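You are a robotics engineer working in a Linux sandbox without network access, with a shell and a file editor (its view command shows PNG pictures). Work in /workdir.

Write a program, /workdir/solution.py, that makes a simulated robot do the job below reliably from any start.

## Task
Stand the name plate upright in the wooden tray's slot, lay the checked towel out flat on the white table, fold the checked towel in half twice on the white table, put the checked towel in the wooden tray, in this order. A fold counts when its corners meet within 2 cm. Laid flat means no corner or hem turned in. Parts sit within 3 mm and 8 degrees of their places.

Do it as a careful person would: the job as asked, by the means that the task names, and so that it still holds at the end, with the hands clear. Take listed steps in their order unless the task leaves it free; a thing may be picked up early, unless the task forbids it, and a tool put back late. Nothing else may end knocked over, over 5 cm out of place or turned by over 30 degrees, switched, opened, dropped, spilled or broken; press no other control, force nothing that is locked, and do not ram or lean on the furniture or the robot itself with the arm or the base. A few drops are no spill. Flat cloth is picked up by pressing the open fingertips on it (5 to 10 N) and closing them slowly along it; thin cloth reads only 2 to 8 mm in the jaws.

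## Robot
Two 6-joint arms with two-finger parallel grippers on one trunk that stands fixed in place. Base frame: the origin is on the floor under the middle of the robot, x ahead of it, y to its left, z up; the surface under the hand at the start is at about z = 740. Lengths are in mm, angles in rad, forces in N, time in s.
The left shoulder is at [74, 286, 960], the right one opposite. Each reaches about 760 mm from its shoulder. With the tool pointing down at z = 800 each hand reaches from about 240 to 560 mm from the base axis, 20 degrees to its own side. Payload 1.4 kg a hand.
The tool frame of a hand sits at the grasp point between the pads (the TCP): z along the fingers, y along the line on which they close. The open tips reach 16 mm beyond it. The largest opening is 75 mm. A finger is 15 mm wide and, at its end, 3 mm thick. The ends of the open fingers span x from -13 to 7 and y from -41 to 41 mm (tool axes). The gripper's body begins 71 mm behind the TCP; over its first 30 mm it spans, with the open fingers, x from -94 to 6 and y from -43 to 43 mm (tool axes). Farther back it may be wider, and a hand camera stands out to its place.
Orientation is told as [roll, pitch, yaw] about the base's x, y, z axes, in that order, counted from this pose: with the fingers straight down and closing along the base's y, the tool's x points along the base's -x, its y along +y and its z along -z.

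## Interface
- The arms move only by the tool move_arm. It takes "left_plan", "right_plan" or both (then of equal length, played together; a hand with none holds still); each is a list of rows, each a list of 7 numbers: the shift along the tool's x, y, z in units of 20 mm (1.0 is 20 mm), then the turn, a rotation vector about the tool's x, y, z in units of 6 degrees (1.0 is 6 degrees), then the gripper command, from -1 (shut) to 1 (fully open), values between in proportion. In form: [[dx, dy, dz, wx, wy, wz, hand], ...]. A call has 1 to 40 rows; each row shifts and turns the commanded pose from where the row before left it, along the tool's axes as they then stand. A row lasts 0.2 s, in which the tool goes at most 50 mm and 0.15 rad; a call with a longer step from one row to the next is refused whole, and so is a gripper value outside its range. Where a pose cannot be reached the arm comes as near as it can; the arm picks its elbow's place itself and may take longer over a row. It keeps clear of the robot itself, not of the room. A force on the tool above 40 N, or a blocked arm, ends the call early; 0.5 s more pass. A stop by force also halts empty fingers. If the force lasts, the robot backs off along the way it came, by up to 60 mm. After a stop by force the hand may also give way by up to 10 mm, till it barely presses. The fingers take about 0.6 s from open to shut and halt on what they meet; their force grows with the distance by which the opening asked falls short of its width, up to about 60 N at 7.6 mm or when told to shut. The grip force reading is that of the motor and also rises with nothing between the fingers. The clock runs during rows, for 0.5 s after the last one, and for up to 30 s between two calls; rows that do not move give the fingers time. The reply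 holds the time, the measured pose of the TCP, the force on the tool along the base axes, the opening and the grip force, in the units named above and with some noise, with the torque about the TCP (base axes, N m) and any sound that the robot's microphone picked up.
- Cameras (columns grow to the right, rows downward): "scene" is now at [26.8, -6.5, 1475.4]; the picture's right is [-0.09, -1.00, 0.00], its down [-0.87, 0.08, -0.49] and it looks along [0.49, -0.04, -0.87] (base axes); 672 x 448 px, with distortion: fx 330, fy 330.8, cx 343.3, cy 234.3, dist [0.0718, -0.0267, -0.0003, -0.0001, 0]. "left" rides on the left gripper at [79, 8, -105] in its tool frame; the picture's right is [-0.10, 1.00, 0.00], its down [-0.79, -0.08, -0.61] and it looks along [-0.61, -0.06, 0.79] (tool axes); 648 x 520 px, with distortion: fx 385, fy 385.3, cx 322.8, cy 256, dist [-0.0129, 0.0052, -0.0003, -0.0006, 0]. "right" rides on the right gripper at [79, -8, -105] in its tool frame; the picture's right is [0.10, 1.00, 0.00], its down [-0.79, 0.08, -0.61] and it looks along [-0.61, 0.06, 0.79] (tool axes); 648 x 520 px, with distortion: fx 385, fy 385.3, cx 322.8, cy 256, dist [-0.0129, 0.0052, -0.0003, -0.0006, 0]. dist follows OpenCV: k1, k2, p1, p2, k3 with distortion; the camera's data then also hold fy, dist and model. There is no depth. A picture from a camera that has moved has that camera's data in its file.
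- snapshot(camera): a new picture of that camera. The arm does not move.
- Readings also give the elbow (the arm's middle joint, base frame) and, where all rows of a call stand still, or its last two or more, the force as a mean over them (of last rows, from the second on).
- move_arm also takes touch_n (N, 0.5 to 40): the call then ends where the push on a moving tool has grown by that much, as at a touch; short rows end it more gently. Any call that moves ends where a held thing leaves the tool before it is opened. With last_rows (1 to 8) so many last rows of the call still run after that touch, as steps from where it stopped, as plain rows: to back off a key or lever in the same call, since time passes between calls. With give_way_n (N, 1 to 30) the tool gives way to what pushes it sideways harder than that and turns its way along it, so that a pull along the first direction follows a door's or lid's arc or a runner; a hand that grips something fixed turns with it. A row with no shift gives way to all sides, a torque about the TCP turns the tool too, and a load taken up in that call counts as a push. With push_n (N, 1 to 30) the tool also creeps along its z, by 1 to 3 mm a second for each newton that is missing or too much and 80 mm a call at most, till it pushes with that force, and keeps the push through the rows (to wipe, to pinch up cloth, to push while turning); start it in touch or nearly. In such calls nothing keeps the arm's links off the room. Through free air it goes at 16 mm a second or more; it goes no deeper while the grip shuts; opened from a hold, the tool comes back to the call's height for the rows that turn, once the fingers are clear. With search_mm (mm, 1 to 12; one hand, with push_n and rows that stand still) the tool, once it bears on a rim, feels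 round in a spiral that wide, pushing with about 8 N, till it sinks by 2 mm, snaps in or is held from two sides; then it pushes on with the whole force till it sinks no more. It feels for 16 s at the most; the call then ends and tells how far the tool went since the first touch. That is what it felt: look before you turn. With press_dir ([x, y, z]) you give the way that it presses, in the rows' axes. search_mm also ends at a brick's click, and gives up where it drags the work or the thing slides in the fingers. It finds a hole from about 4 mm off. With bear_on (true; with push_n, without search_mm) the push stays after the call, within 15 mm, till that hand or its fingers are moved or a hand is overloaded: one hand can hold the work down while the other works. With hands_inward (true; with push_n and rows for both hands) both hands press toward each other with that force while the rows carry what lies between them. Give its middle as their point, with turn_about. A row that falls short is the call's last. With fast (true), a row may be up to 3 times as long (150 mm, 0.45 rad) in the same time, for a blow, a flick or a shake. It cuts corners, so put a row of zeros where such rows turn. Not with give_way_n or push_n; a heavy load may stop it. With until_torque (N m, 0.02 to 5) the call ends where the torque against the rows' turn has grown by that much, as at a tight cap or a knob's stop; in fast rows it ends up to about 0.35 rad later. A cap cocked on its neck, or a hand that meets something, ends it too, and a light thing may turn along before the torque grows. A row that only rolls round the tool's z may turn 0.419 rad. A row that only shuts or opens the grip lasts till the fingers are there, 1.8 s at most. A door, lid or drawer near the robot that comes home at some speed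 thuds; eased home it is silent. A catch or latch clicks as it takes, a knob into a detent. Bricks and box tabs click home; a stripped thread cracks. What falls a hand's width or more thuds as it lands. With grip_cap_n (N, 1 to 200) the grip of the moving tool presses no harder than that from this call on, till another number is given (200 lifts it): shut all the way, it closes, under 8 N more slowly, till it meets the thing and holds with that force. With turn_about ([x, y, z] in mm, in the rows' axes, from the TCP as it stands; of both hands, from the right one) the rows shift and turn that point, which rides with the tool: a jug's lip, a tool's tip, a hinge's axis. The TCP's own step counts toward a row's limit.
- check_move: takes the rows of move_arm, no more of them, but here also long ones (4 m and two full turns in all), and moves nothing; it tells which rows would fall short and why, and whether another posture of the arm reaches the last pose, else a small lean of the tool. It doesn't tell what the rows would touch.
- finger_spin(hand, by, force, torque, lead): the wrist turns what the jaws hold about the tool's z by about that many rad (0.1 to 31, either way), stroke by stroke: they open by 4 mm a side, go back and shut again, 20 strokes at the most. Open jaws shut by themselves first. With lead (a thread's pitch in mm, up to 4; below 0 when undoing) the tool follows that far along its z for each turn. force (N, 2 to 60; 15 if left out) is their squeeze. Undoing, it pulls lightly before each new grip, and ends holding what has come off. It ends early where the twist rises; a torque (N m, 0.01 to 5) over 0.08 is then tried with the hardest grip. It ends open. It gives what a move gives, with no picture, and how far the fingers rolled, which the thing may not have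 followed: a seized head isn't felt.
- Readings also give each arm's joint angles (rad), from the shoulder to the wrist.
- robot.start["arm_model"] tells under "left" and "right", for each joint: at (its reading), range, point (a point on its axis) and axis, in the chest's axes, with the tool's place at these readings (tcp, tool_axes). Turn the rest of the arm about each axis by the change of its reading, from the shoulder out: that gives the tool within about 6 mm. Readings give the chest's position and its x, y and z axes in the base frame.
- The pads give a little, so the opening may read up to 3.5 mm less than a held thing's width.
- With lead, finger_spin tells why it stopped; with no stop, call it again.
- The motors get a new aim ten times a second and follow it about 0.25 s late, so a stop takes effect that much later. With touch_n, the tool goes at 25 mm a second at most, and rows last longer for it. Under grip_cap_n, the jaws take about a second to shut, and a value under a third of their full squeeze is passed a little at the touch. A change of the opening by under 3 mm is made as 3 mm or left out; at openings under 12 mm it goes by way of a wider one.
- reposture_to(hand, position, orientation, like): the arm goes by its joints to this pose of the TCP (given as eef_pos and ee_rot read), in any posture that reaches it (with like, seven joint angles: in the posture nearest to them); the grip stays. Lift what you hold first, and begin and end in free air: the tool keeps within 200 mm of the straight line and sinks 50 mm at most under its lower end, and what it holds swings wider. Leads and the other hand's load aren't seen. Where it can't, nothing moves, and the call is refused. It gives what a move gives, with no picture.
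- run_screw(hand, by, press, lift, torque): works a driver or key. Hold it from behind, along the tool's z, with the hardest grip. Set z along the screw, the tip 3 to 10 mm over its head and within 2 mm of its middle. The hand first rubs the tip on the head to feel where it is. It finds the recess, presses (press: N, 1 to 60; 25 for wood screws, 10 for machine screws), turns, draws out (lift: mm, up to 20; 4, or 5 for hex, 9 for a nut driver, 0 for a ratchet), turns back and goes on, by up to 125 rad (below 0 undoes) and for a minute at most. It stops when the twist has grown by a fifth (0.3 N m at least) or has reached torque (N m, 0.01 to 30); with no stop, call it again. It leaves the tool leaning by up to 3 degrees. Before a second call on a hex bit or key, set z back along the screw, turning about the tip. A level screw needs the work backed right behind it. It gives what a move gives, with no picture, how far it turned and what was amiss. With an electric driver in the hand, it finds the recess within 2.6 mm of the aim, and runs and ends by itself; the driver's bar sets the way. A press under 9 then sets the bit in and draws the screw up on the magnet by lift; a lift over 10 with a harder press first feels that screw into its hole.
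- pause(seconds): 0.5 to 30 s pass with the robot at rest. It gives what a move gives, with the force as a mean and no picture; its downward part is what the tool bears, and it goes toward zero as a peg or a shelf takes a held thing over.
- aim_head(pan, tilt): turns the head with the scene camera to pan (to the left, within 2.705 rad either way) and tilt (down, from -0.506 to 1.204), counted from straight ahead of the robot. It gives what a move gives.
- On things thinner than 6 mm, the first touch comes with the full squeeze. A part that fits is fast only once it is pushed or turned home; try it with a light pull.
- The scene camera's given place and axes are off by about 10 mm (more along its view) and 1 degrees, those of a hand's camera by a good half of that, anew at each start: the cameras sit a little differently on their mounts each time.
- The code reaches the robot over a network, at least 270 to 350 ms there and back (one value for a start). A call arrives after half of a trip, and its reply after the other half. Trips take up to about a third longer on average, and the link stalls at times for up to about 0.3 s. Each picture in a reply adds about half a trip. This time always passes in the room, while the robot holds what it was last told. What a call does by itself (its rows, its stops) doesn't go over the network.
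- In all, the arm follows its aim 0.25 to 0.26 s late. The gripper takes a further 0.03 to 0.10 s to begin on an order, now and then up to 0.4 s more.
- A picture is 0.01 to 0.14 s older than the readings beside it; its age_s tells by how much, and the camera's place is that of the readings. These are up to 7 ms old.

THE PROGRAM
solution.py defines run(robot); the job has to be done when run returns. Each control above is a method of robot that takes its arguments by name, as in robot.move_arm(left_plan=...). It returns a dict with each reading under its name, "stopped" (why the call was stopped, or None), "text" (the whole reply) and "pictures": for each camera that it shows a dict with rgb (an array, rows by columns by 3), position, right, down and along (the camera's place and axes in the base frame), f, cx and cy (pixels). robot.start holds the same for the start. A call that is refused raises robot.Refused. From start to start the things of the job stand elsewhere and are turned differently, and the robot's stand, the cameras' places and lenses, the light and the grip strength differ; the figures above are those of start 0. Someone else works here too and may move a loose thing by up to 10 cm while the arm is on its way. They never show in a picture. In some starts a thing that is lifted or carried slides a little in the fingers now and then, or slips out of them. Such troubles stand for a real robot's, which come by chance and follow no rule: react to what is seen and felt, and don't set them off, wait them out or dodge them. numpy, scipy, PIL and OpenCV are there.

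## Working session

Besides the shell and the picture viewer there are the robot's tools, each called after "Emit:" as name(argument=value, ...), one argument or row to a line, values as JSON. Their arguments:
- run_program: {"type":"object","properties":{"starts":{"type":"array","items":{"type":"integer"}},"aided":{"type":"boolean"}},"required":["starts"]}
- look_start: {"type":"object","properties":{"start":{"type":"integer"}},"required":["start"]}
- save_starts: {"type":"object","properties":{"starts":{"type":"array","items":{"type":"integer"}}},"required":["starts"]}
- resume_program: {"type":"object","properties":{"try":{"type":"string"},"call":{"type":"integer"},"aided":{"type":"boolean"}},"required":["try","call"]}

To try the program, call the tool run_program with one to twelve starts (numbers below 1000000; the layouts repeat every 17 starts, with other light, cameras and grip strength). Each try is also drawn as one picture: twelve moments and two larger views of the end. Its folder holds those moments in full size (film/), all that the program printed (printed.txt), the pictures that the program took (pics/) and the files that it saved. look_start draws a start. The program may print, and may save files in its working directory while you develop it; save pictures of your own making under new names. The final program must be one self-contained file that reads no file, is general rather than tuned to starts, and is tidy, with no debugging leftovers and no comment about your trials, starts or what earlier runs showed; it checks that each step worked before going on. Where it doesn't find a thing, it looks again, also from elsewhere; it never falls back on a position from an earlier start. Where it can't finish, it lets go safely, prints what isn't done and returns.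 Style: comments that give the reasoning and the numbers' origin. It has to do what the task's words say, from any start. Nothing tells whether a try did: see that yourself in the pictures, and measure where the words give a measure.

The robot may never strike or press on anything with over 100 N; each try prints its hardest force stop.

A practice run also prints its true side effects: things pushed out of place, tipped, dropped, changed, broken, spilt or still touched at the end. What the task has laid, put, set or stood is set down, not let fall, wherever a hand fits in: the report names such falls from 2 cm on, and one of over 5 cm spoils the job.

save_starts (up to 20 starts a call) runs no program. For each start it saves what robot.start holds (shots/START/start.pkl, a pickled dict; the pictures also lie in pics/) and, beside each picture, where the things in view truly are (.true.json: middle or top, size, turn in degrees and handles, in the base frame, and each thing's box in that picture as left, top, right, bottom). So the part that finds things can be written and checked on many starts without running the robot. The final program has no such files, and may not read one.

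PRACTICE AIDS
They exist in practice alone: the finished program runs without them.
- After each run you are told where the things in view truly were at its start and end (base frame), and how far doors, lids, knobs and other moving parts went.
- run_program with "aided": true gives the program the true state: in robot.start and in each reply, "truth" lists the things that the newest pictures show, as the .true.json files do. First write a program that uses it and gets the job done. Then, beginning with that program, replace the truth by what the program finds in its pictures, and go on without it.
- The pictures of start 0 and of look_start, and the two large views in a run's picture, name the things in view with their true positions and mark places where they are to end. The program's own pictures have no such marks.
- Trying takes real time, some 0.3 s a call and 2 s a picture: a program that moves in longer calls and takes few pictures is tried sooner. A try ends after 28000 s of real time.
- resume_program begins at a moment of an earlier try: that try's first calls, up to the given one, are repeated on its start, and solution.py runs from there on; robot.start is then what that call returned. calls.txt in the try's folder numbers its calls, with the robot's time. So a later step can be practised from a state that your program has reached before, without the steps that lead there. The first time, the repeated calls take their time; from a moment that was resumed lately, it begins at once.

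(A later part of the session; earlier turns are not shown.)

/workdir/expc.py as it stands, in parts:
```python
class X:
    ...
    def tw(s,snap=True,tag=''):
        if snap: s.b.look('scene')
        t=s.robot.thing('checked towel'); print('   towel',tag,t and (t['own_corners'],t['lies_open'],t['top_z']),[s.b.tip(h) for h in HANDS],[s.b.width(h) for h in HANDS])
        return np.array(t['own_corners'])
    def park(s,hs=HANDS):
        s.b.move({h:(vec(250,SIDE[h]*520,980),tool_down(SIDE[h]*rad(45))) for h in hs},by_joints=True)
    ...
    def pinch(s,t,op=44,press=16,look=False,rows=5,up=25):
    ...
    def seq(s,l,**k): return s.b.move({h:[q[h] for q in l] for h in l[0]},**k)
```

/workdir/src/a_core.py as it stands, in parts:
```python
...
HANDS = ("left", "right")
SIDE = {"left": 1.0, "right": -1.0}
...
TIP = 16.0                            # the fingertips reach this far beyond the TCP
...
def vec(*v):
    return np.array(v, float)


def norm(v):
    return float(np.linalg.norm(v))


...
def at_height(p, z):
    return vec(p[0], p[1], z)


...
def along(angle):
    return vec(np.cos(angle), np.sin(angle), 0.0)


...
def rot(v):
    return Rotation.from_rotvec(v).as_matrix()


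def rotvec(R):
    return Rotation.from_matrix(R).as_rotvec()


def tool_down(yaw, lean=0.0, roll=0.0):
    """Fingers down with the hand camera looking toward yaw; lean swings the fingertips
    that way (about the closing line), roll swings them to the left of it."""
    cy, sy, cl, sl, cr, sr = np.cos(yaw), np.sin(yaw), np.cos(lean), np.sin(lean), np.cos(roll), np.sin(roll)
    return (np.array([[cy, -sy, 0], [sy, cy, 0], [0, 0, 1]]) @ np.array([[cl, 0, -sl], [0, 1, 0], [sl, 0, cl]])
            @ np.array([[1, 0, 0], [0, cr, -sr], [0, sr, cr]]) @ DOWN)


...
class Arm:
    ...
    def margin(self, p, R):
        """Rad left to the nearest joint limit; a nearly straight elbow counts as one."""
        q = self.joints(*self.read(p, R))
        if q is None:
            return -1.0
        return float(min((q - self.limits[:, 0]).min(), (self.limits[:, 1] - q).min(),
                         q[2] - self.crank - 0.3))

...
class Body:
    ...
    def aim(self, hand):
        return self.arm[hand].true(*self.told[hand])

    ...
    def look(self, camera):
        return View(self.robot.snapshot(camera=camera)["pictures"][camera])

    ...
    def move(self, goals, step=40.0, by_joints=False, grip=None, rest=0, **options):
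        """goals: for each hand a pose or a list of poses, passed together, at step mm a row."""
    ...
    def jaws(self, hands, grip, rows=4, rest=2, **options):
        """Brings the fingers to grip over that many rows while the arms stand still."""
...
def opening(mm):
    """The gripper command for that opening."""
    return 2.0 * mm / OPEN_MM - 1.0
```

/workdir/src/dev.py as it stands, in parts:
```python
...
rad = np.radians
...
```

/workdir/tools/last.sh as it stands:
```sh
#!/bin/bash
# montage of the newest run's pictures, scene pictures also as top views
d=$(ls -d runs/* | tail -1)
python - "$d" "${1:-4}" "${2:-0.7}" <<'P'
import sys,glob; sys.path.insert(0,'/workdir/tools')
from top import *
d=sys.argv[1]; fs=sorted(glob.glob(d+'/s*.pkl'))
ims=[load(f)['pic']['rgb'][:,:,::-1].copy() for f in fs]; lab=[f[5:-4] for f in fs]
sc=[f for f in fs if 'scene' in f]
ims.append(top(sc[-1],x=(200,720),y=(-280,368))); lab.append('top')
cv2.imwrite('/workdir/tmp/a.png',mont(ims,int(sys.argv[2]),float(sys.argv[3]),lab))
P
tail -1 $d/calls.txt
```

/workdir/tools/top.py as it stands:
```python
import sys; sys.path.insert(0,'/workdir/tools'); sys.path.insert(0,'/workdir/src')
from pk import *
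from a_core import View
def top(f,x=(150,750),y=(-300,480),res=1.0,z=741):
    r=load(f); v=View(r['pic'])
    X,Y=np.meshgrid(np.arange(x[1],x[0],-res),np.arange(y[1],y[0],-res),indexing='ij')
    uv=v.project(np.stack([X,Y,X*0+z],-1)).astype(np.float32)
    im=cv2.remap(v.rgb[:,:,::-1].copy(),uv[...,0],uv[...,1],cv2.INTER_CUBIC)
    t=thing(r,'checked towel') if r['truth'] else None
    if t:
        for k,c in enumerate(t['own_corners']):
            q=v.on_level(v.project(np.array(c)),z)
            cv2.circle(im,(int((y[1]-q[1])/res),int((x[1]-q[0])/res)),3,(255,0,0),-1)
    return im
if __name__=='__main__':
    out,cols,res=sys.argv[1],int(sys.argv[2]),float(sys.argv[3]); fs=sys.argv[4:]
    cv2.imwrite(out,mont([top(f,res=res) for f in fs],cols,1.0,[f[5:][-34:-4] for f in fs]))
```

Emit:
resume_program(
  try="runs/015_start0",
  call=96,
  aided=true,
)

```text
start 0: the program ran to its end; ended at 237 s after 26 calls; force stops 0; side effects: none; picture: runs/017_start0/film.png
truly, at the start (base frame, mm): name plate middle [210.0, -448.0, 768.0], turned -102.0 degrees; checked towel middle [447.0, 238.0, 759.0], its own corners [[408.0, 245.0, 741.0], [339.0, 164.0, 770.0], [445.0, 144.0, 741.0], [608.0, 287.0, 741.0]], 30% lying open; white table top [480.0, -55.0, 740.0], turned -90.0 degrees; linen tray top [470.0, -420.0, 746.0], turned -90.0 degrees; wooden tray middle [461.0, -420.0, 755.0], turned -90.0 degrees
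truly, at the end (base frame, mm): name plate middle [210.0, -448.0, 768.0], turned -102.0 degrees; checked towel middle [432.0, 66.0, 742.0], its own corners [[290.0, -157.0, 741.0], [597.0, -138.0, 755.0], [567.0, 295.0, 741.0], [276.0, 254.0, 760.0]], 95% lying open; white table top [480.0, -55.0, 740.0], turned -90.0 degrees; linen tray top [470.0, -420.0, 746.0], turned -90.0 degrees; wooden tray middle [461.0, -420.0, 755.0], turned -90.0 degrees
pinch left [316. 240. 756.] [  0.   0. -85.]
pinch right [ 342. -141.  756.] [ 0.  0. 95.]
margin right 700 1090 60 -0.05731521318131999
   towel  ([[703.0, -148.0, 1079.0], [749.0, -155.0, 846.0], [727.0, 241.0, 827.0], [677.0, 243.0, 1088.0]], 0.21, 1102.0) [array([ 697. ,  241.2, 1093. ]), array([ 698.3, -140.6, 1093.6])] [1.9, 2.3]
   towel  ([[695.0, -149.0, 1017.0], [709.0, -151.0, 778.0], [687.0, 246.0, 773.0], [667.0, 243.0, 1038.0]], 0.14, 1046.0) [array([ 688.5,  241.8, 1042.1]), array([ 689.5, -140.2, 1032.5])] [1.9, 2.3]
   towel  ([[618.0, -153.0, 943.0], [668.0, -158.0, 755.0], [677.0, 256.0, 741.0], [592.0, 249.0, 959.0]], 0.29, 969.0) [array([612.9, 245. , 961.5]), array([ 613.4, -141.5,  958.4])] [1.9, 2.3]
   towel  ([[525.0, -157.0, 855.0], [669.0, -161.0, 755.0], [682.0, 263.0, 741.0], [505.0, 248.0, 875.0]], 0.55, 886.0) [array([525.1, 245.7, 876.8]), array([ 525.4, -143.5,  871.3])] [1.9, 2.3]
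   towel  ([[446.0, -156.0, 789.0], [669.0, -161.0, 755.0], [695.0, 268.0, 741.0], [427.0, 248.0, 804.0]], 0.79, 818.0) [array([446.8, 243.5, 805.7]), array([ 447.8, -142. ,  804.3])] [1.9, 2.3]
   towel  ([[373.0, -156.0, 756.0], [640.0, -150.0, 756.0], [635.0, 283.0, 741.0], [356.0, 246.0, 775.0]], 0.88, 785.0) [array([374.4, 242.1, 771.7]), array([ 377. , -141. ,  771.3])] [1.9, 2.3]
   towel  ([[321.0, -157.0, 741.0], [593.0, -148.0, 756.0], [584.0, 286.0, 741.0], [310.0, 245.0, 768.0]], 0.9, 770.0) [array([323.2, 242.3, 757.4]), array([ 326.2, -141.6,  755.8])] [1.9, 2.3]
   towel  ([[321.0, -157.0, 741.0], [593.0, -148.0, 756.0], [584.0, 286.0, 741.0], [310.0, 245.0, 768.0]], 0.9, 770.0) [array([323.2, 242.3, 757.4]), array([ 326.2, -141.6,  755.8])] [1.9, 2.3]
   towel  ([[290.0, -157.0, 741.0], [597.0, -138.0, 755.0], [567.0, 295.0, 741.0], [276.0, 254.0, 760.0]], 0.95, 760.0) [array([248.8, 519.8, 965.4]), array([ 250.1, -520.1,  962.1])] [49.8, 50.2]
```

```bash
cd /workdir && tools/last.sh 4 0.7
```

```text
122 236.9 s snapshot
```

View /workdir/tmp/a.png

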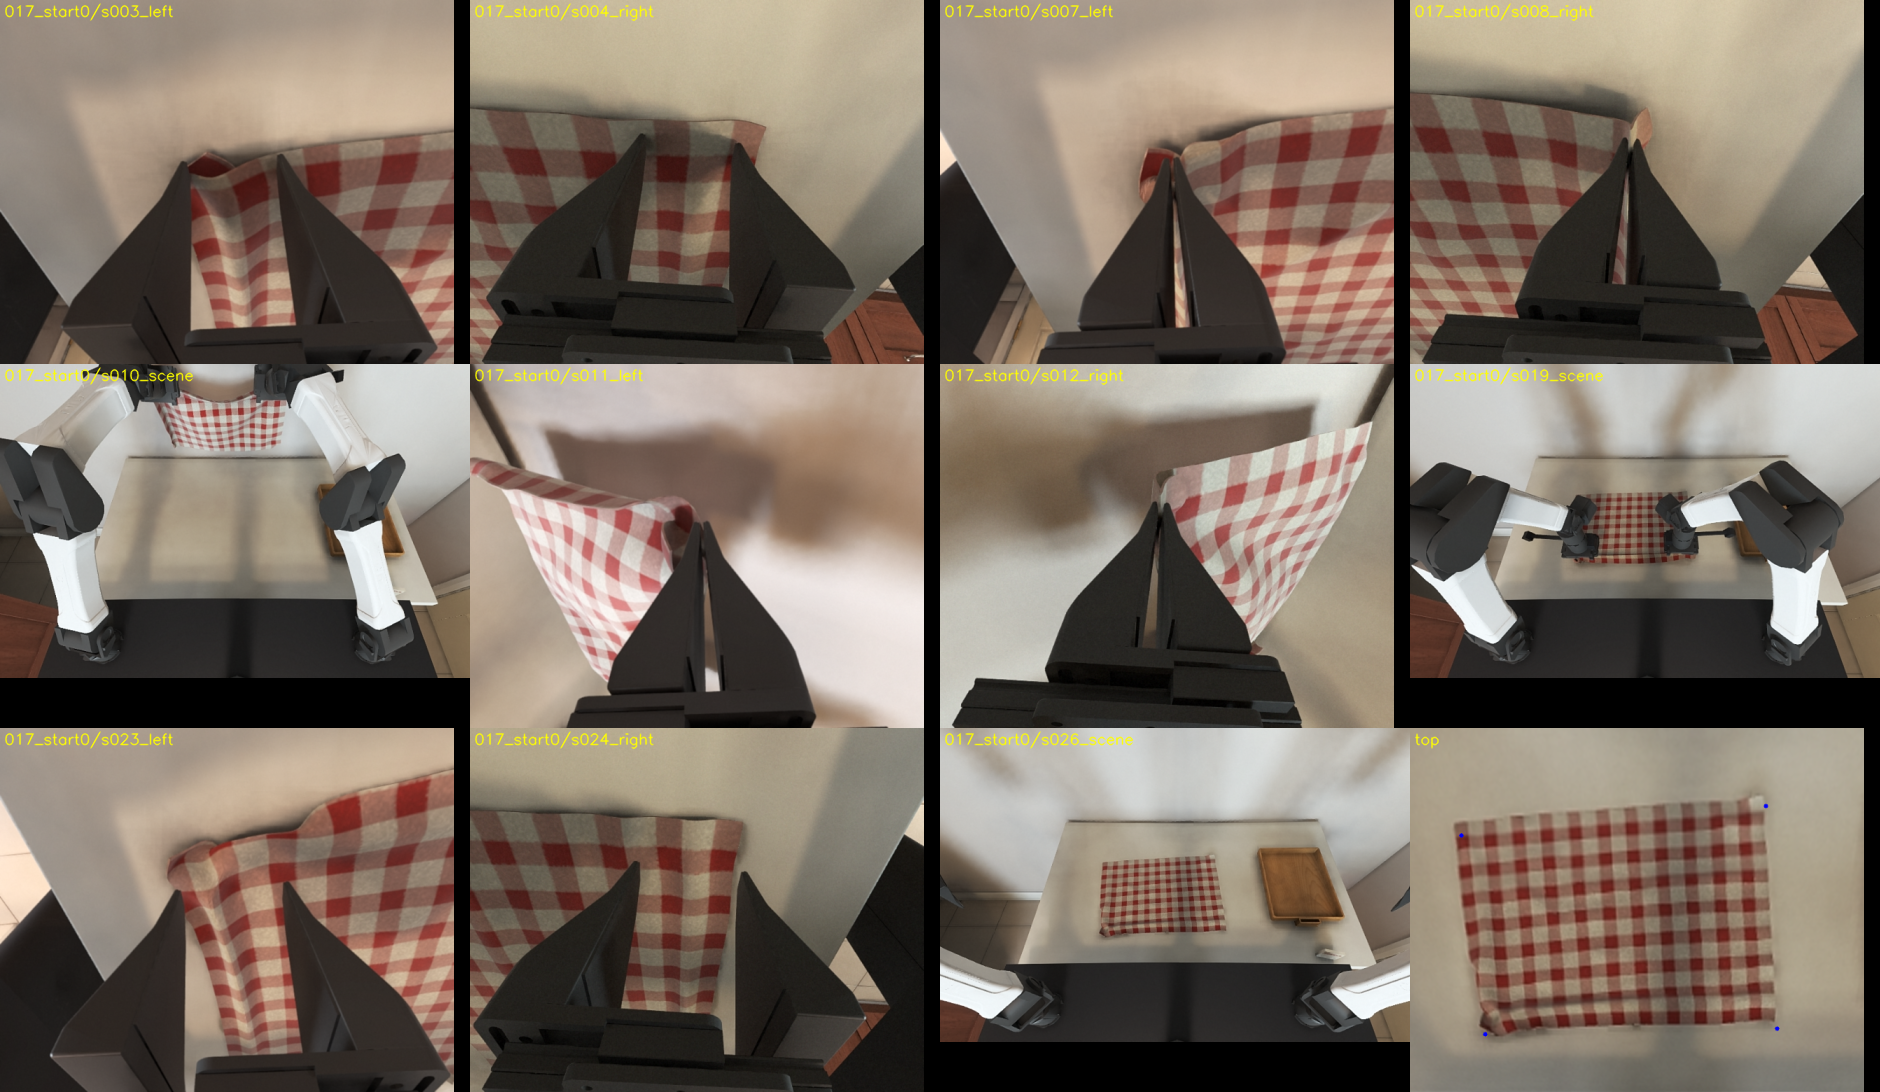

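```bash
cd /workdir
cat > exp.py <<'E'
def run(robot):
    x=X(robot); b=x.b; x.robot.v=False
    c=x.tw()
    u=along(rad(3.5)); v=along(rad(93.5))
    far={'right':vec(597,-138,740),'left':vec(567,295,740)}
    near={'right':vec(290,-157,740),'left':vec(261,276,740)}
    pin={h:far[h]-28*u-SIDE[h]*18*v for h in HANDS}
    x.pinch({'left':(pin['left'],-86),'right':(pin['right'],94)},look=True)
    R0={h:b.aim(h)[1] for h in HANDS}
    def two(s,z,lean=0,out=0,keep=0):
        o={}
        for h in HANDS:
            R=rot(v*rad(-lean))@tool_down(rad(3.5)-SIDE[h]*rad(90))
            R=R@rot(keep*rotvec(R.T@R0[h]))
            p=at_height(near[h]+s*u-SIDE[h]*(18-out)*v,z)-TIP*R[:,2]
            o[h]=(p,R)
            if b.arm[h].margin(p,R)<0.05: print('margin',h,s,z,lean,b.arm[h].margin(p,R))
        return o
    for q in [two(240,800,0,0,0.8),two(190,840,0,0,0.3),two(140,840,10),two(90,805,20),two(50,765,25)]:
        b.move(q,step=20); x.tw(False)
    x.tw()
    for h in HANDS: b.look(h)
    b.jaws(HANDS,opening(40),rows=4); x.tw(False)
    for h in HANDS: b.look(h)
    x.seq([two(20,770,25),two(0,820,10)],step=12); x.tw(False)
    for h in HANDS: b.look(h)
    x.park(); x.tw()
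E
cat src/a_core.py src/dev.py expc.py exp.py > solution.py
```

```text
(no output)
```

Emit:
resume_program(
  try="runs/017_start0",
  call=121,
  aided=true,
)

```text
start 0: the program ran to its end; ended at 277 s after 25 calls; force stops 0; side effects: none; picture: runs/018_start0/film.png
truly, at the start (base frame, mm): name plate middle [210.0, -448.0, 768.0], turned -102.0 degrees; checked towel middle [447.0, 238.0, 759.0], its own corners [[408.0, 245.0, 741.0], [339.0, 164.0, 770.0], [445.0, 144.0, 741.0], [608.0, 287.0, 741.0]], 30% lying open; white table top [480.0, -55.0, 740.0], turned -90.0 degrees; linen tray top [470.0, -420.0, 746.0], turned -90.0 degrees; wooden tray middle [461.0, -420.0, 755.0], turned -90.0 degrees
truly, at the end (base frame, mm): name plate middle [210.0, -448.0, 768.0], turned -102.0 degrees; checked towel middle [366.0, 63.0, 744.0], its own corners [[305.0, -157.0, 741.0], [338.0, -132.0, 755.0], [323.0, 277.0, 756.0], [294.0, 269.0, 756.0]], 48% lying open; white table top [480.0, -55.0, 740.0], turned -90.0 degrees; linen tray top [470.0, -420.0, 746.0], turned -90.0 degrees; wooden tray middle [461.0, -420.0, 755.0], turned -90.0 degrees
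   towel  ([[290.0, -157.0, 741.0], [597.0, -138.0, 755.0], [567.0, 295.0, 741.0], [276.0, 254.0, 760.0]], 0.95, 760.0) [array([248.8, 519.6, 965.2]), array([ 250.1, -520.2,  962.1])] [49.8, 50.2]
pinch left [540.2 275.3 756. ] [  0.   0. -86.]
pinch right [ 567.2 -128.7  754.4] [  0. -26.  84.]
   towel  ([[305.0, -157.0, 741.0], [530.0, -117.0, 798.0], [500.0, 293.0, 787.0], [300.0, 265.0, 760.0]], 0.75, 813.0) [array([505.5, 274.9, 800.2]), array([ 535.5, -128. ,  799.7])] [2.3, 0.8]
   towel  ([[305.0, -157.0, 741.0], [482.0, -118.0, 837.0], [451.0, 290.0, 828.0], [298.0, 265.0, 759.0]], 0.6, 853.0) [array([456.9, 272.7, 840.5]), array([ 489.1, -127.9,  840.4])] [2.3, 0.8]
   towel  ([[305.0, -157.0, 741.0], [430.0, -123.0, 837.0], [398.0, 283.0, 827.0], [298.0, 265.0, 759.0]], 0.52, 853.0) [array([403.2, 267. , 840.6]), array([ 437.1, -132.6,  840.4])] [2.3, 0.8]
   towel  ([[305.0, -157.0, 741.0], [380.0, -128.0, 804.0], [355.0, 281.0, 792.0], [298.0, 265.0, 759.0]], 0.48, 818.0) [array([353.9, 263.3, 805.9]), array([ 387.1, -135.4,  806.7])] [2.3, 0.4]
   towel  ([[305.0, -157.0, 741.0], [341.0, -130.0, 766.0], [319.0, 278.0, 755.0], [296.0, 263.0, 760.0]], 0.47, 779.0) [array([315.1, 259.9, 766.8]), array([ 346.8, -136.2,  769.1])] [2.3, 0.4]
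   towel  ([[305.0, -157.0, 741.0], [341.0, -130.0, 766.0], [318.0, 278.0, 754.0], [296.0, 263.0, 760.0]], 0.47, 779.0) [array([315.1, 259.9, 766.8]), array([ 346.8, -136.2,  769.1])] [2.3, 0.4]
   towel  ([[305.0, -157.0, 741.0], [338.0, -132.0, 755.0], [323.0, 277.0, 756.0], [294.0, 269.0, 756.0]], 0.48, 765.0) [array([314. , 260.2, 766.1]), array([ 346.1, -138. ,  767.4])] [39.5, 39.5]
   towel  ([[305.0, -157.0, 741.0], [338.0, -132.0, 755.0], [323.0, 277.0, 756.0], [294.0, 269.0, 756.0]], 0.48, 765.0) [array([262.9, 257.3, 820.8]), array([ 294.6, -141.1,  817.7])] [39.5, 39.5]
   towel  ([[305.0, -157.0, 741.0], [338.0, -132.0, 755.0], [323.0, 277.0, 756.0], [294.0, 269.0, 756.0]], 0.48, 765.0) [array([248.6, 517.8, 964.5]), array([ 250.6, -518.7,  967. ])] [39.5, 39.5]
```

```bash
cd /workdir && tools/last.sh 4 0.7
```

```text
146 276.3 s snapshot
```

View /workdir/tmp/a.png

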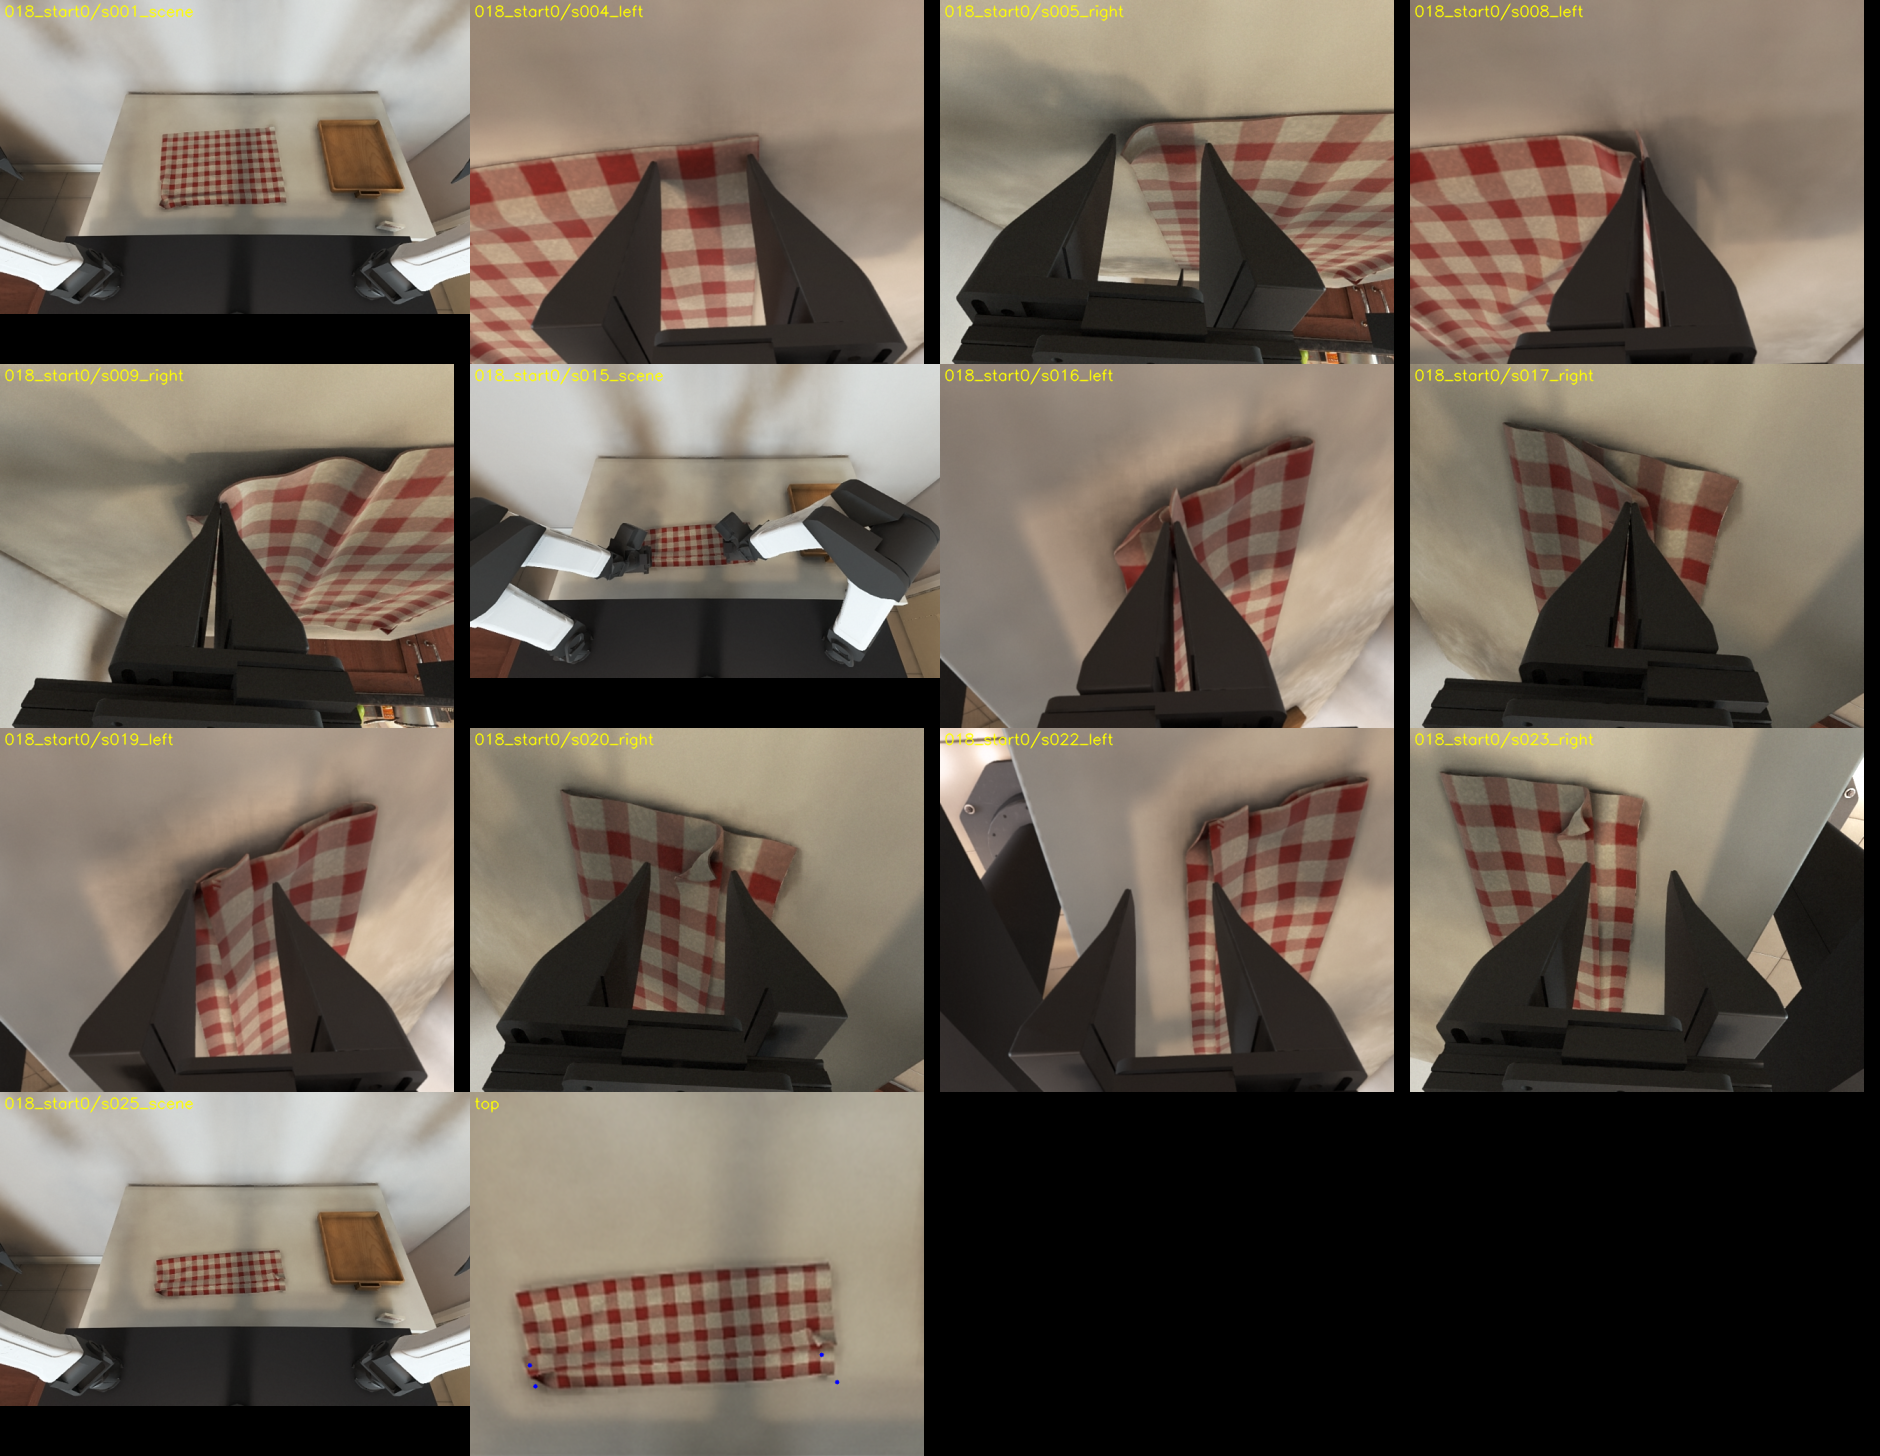

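```bash
cd /workdir && tail -18 runs/018_start0/calls.txt | head -9; cat > exp.py <<'E'
def run(robot):
    x=X(robot); b=x.b; x.robot.v=False
    u=along(rad(3.5)); v=along(rad(93.5))
    near={'right':vec(305,-157,740),'left':vec(276,276,740)}
    def two(s,z,lean=0,out=0):
        o={}
        for h in HANDS:
            R=rot(v*rad(-lean))@tool_down(rad(3.5)-SIDE[h]*rad(90))
            p=at_height(near[h]+s*u-SIDE[h]*(18-out)*v,z)-TIP*R[:,2]
            o[h]=(p,R)
        return o
    b.move(two(45,750,0),step=10); x.tw(False)
    b.jaws(HANDS,opening(44),rows=4); x.tw(False)
    for h in HANDS: b.look(h)
    for s in (45,30,15,0,-15,-30):
        b.move(two(s,746,-5),step=6); x.tw(False)
        if s in (15,-30):
            for h in HANDS: b.look(h)
    x.seq([two(-35,770,0),two(0,820,0)],step=12); x.tw(False)
    for h in HANDS: b.look(h)
    x.park(); x.tw()
E
cat src/a_core.py src/dev.py expc.py exp.py > solution.py
```

```text
129 255.0 s snapshot
130 255.6 s snapshot
131 257.2 s move_arm
132 258.8 s move_arm
133 260.3 s move_arm
134 261.9 s move_arm
135 263.4 s move_arm
136 263.7 s snapshot
137 264.2 s snapshot
```

Emit:
resume_program(
  try="runs/018_start0",
  call=134,
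  aided=true,
)

```text
start 0: the program ran to its end; ended at 292 s after 19 calls; force stops 0; side effects: none; picture: runs/019_start0/film.png
truly, at the start (base frame, mm): name plate middle [210.0, -448.0, 768.0], turned -102.0 degrees; checked towel middle [447.0, 238.0, 759.0], its own corners [[408.0, 245.0, 741.0], [339.0, 164.0, 770.0], [445.0, 144.0, 741.0], [608.0, 287.0, 741.0]], 30% lying open; white table top [480.0, -55.0, 740.0], turned -90.0 degrees; linen tray top [470.0, -420.0, 746.0], turned -90.0 degrees; wooden tray middle [461.0, -420.0, 755.0], turned -90.0 degrees
truly, at the end (base frame, mm): name plate middle [210.0, -448.0, 768.0], turned -102.0 degrees; checked towel middle [322.0, 61.0, 744.0], its own corners [[249.0, -152.0, 741.0], [285.0, -129.0, 749.0], [261.0, 267.0, 746.0], [245.0, 266.0, 748.0]], 48% lying open; white table top [480.0, -55.0, 740.0], turned -90.0 degrees; linen tray top [470.0, -420.0, 746.0], turned -90.0 degrees; wooden tray middle [461.0, -420.0, 755.0], turned -90.0 degrees
   towel  ([[302.0, -156.0, 742.0], [344.0, -126.0, 751.0], [323.0, 274.0, 741.0], [297.0, 266.0, 757.0]], 0.48, 767.0) [array([326.4, 261.8, 753.3]), array([ 349.7, -133.6,  753.6])] [2.3, 0.8]
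   towel  ([[302.0, -155.0, 741.0], [340.0, -129.0, 754.0], [330.0, 276.0, 750.0], [294.0, 270.0, 749.0]], 0.48, 768.0) [array([323.5, 261.3, 751.7]), array([ 347.8, -135. ,  751.5])] [44.1, 43.7]
   towel  ([[302.0, -155.0, 741.0], [340.0, -129.0, 754.0], [328.0, 276.0, 749.0], [294.0, 271.0, 747.0]], 0.48, 767.0) [array([322.7, 261.9, 747.7]), array([ 347. , -136. ,  746.8])] [44.1, 43.7]
   towel  ([[300.0, -155.0, 741.0], [334.0, -132.0, 747.0], [317.0, 275.0, 748.0], [284.0, 272.0, 745.0]], 0.48, 766.0) [array([310.4, 261.8, 746.2]), array([ 334.3, -139.4,  744.3])] [44.1, 43.7]
   towel  ([[292.0, -154.0, 741.0], [324.0, -133.0, 748.0], [305.0, 273.0, 749.0], [271.0, 269.0, 745.0]], 0.48, 766.0) [array([294.8, 260.4, 746.2]), array([ 320.2, -138.9,  744.9])] [44.1, 43.7]
   towel  ([[279.0, -153.0, 741.0], [310.0, -133.0, 745.0], [284.0, 269.0, 743.0], [266.0, 267.0, 748.0]], 0.48, 762.0) [array([277.9, 261.2, 746.9]), array([ 306.2, -139.6,  744.4])] [44.1, 43.7]
   towel  ([[263.0, -152.0, 741.0], [296.0, -133.0, 744.0], [268.0, 265.0, 745.0], [259.0, 266.0, 743.0]], 0.47, 761.0) [array([264. , 259.4, 746.6]), array([ 291.4, -139.9,  744.3])] [44.1, 43.7]
   towel  ([[249.0, -153.0, 741.0], [281.0, -133.0, 744.0], [253.0, 264.0, 744.0], [244.0, 266.0, 742.0]], 0.48, 760.0) [array([249.2, 258.8, 746.1]), array([ 276.4, -140.7,  744.2])] [44.1, 43.7]
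   towel  ([[249.0, -152.0, 741.0], [285.0, -129.0, 749.0], [261.0, 267.0, 746.0], [245.0, 266.0, 748.0]], 0.48, 762.0) [array([274.1, 258.8, 818.6]), array([ 299.4, -137.9,  815.6])] [44.1, 43.7]
   towel  ([[249.0, -152.0, 741.0], [285.0, -129.0, 749.0], [261.0, 267.0, 746.0], [245.0, 266.0, 748.0]], 0.48, 762.0) [array([247.9, 517.5, 967. ]), array([ 245.2, -518.5,  961.8])] [44.1, 43.7]
```

```bash
cd /workdir && tools/last.sh 4 0.7
```

```text
153 291.7 s snapshot
```

View /workdir/tmp/a.png

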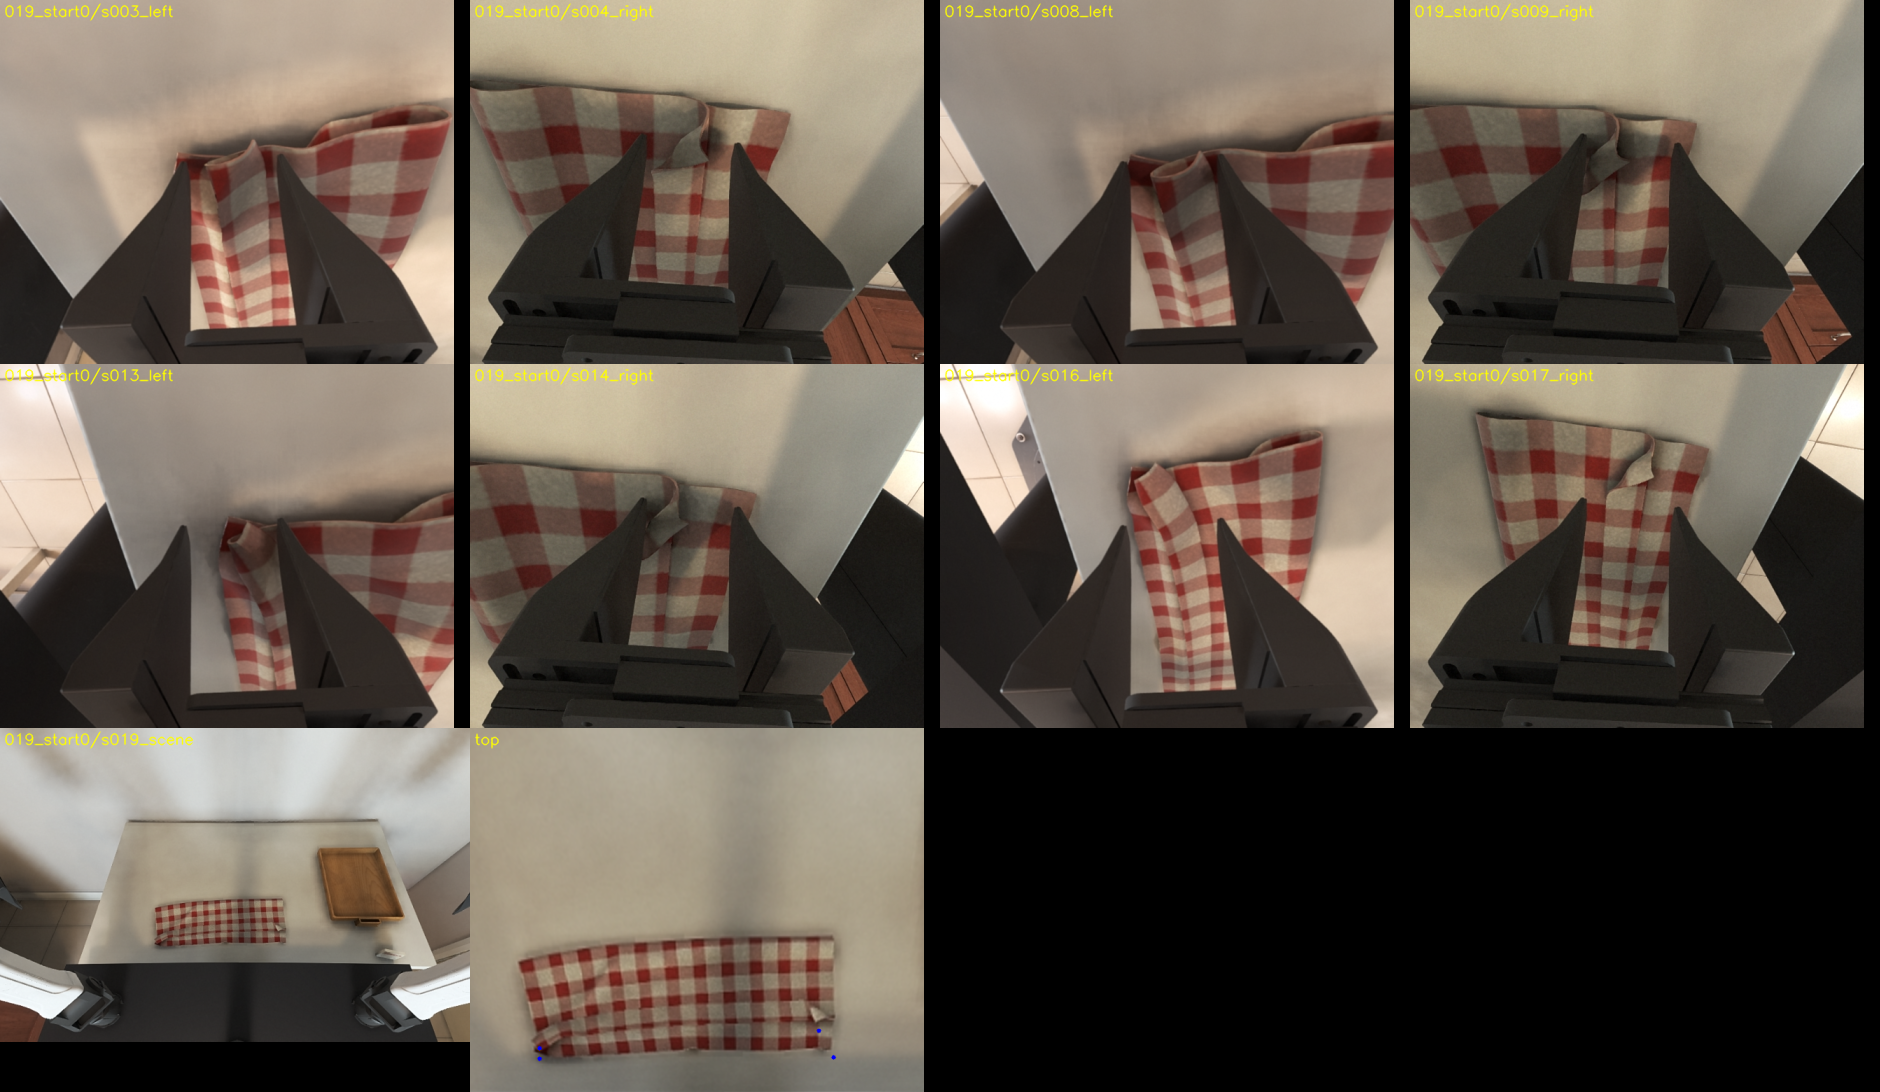

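```bash
cd /workdir
cat > exp.py <<'E'
def run(robot):
    x=X(robot); b=x.b; x.robot.v=False
    c=x.tw(False)
    a=rad(3.5); u=along(a); v=along(a+np.pi/2)
    far={'right':vec(599,-138,740),'left':vec(567,295,740)}
    near={'right':vec(290,-157,740),'left':vec(260,276,740)}
    pin={h:(far[h]+near[h])/2-SIDE[h]*14*v for h in HANDS}
    x.pinch({'left':(pin['left'],-86.5),'right':(pin['right'],93.5)},look=True)
    w=norm(pin['left']-pin['right'])
    def two(xx,z,lean=0):
        o={}
        for h in HANDS:
            R=rot(vec(0,-rad(lean),0))@tool_down(-SIDE[h]*rad(90)); p=vec(xx,50+SIDE[h]*(w/2+2),z)-TIP*R[:,2]
            o[h]=(p,R)
            if b.arm[h].margin(p,R)<0.05: print('margin',h,xx,z,lean,b.arm[h].margin(p,R))
        return o
    x.seq([two(430,830),two(440,930,5)],step=20,rest=2); x.tw()
    for h in HANDS: b.look(h)
    for q in [two(620,925,35),two(580,880,30),two(510,820,30),two(440,775,30),two(370,750,30)]:
        b.move(q,step=20); x.tw(False)
    for h in HANDS: b.look(h)
    b.jaws(HANDS,opening(20),rows=3); x.tw(False)
    x.seq([two(345,785,30),two(345,830,10)],step=12); x.tw(False)
    for h in HANDS: b.look(h)
    x.park(); x.tw()
E
cat src/a_core.py src/dev.py expc.py exp.py > solution.py
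```

```text
(no output)
```

Emit:
resume_program(
  try="runs/017_start0",
  call=121,
  aided=true,
)

```text
start 0: the program ran to its end; ended at 276 s after 25 calls; force stops 0; side effects: none; picture: runs/020_start0/film.png
truly, at the start (base frame, mm): name plate middle [210.0, -448.0, 768.0], turned -102.0 degrees; checked towel middle [447.0, 238.0, 759.0], its own corners [[408.0, 245.0, 741.0], [339.0, 164.0, 770.0], [445.0, 144.0, 741.0], [608.0, 287.0, 741.0]], 30% lying open; white table top [480.0, -55.0, 740.0], turned -90.0 degrees; linen tray top [470.0, -420.0, 746.0], turned -90.0 degrees; wooden tray middle [461.0, -420.0, 755.0], turned -90.0 degrees
truly, at the end (base frame, mm): name plate middle [210.0, -448.0, 768.0], turned -102.0 degrees; checked towel middle [441.0, 46.0, 743.0], its own corners [[532.0, -162.0, 747.0], [498.0, -173.0, 756.0], [506.0, 260.0, 741.0], [490.0, 263.0, 741.0]], 51% lying open; white table top [480.0, -55.0, 740.0], turned -90.0 degrees; linen tray top [470.0, -420.0, 746.0], turned -90.0 degrees; wooden tray middle [461.0, -420.0, 755.0], turned -90.0 degrees
   towel  ([[290.0, -157.0, 741.0], [597.0, -138.0, 755.0], [567.0, 295.0, 741.0], [276.0, 254.0, 760.0]], 0.95, 760.0) [array([248.8, 519.6, 965.2]), array([ 250.1, -520.2,  962.1])] [49.8, 50.2]
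pinch left [414.4 271.5 756. ] [  0.    0.  -86.5]
pinch right [ 443.6 -133.5  756. ] [ 0.   0.  93.5]
   towel  ([[447.0, -166.0, 769.0], [459.0, -173.0, 808.0], [429.0, 254.0, 788.0], [411.0, 257.0, 801.0]], 0.11, 943.0) [array([440.5, 256.9, 928.2]), array([ 445.1, -155.7,  927.6])] [2.3, 2.3]
   towel  ([[644.0, -166.0, 771.0], [649.0, -173.0, 816.0], [627.0, 256.0, 790.0], [612.0, 259.0, 796.0]], 0.16, 941.0) [array([617.1, 255.1, 925.9]), array([ 622.1, -156.5,  927. ])] [2.3, 2.3]
   towel  ([[609.0, -167.0, 746.0], [610.0, -175.0, 766.0], [574.0, 254.0, 745.0], [568.0, 258.0, 756.0]], 0.11, 895.0) [array([581.2, 257.2, 878.9]), array([ 586.6, -159.5,  880. ])] [2.3, 2.3]
   towel  ([[608.0, -166.0, 747.0], [585.0, -174.0, 755.0], [605.0, 257.0, 741.0], [565.0, 261.0, 741.0]], 0.33, 835.0) [array([511. , 256.3, 819.2]), array([ 516.8, -158.6,  820.5])] [2.3, 2.3]
   towel  ([[587.0, -164.0, 747.0], [560.0, -172.0, 757.0], [575.0, 259.0, 741.0], [547.0, 263.0, 741.0]], 0.48, 791.0) [array([442.1, 255.4, 774.4]), array([ 445.7, -156.4,  775.6])] [2.3, 2.3]
   towel  ([[533.0, -162.0, 747.0], [498.0, -173.0, 757.0], [507.0, 260.0, 741.0], [490.0, 263.0, 741.0]], 0.5, 767.0) [array([371.6, 253.9, 749.8]), array([ 376.2, -156.2,  750.9])] [2.3, 2.3]
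   towel  ([[532.0, -162.0, 747.0], [498.0, -173.0, 756.0], [506.0, 260.0, 741.0], [490.0, 263.0, 741.0]], 0.51, 757.0) [array([370.4, 254.6, 749.8]), array([ 375.7, -157.2,  751.3])] [20.1, 19.8]
   towel  ([[532.0, -162.0, 747.0], [498.0, -173.0, 756.0], [506.0, 260.0, 741.0], [490.0, 263.0, 741.0]], 0.51, 757.0) [array([345.9, 253.9, 832.1]), array([ 350.5, -155.4,  831.3])] [20.1, 19.8]
   towel  ([[532.0, -162.0, 747.0], [498.0, -173.0, 756.0], [506.0, 260.0, 741.0], [490.0, 263.0, 741.0]], 0.51, 757.0) [array([249.5, 517.2, 963. ]), array([ 251.6, -518. ,  965.3])] [20.1, 19.8]
```

```bash
cd /workdir && tools/last.sh 4 0.7
```

```text
146 275.9 s snapshot
```

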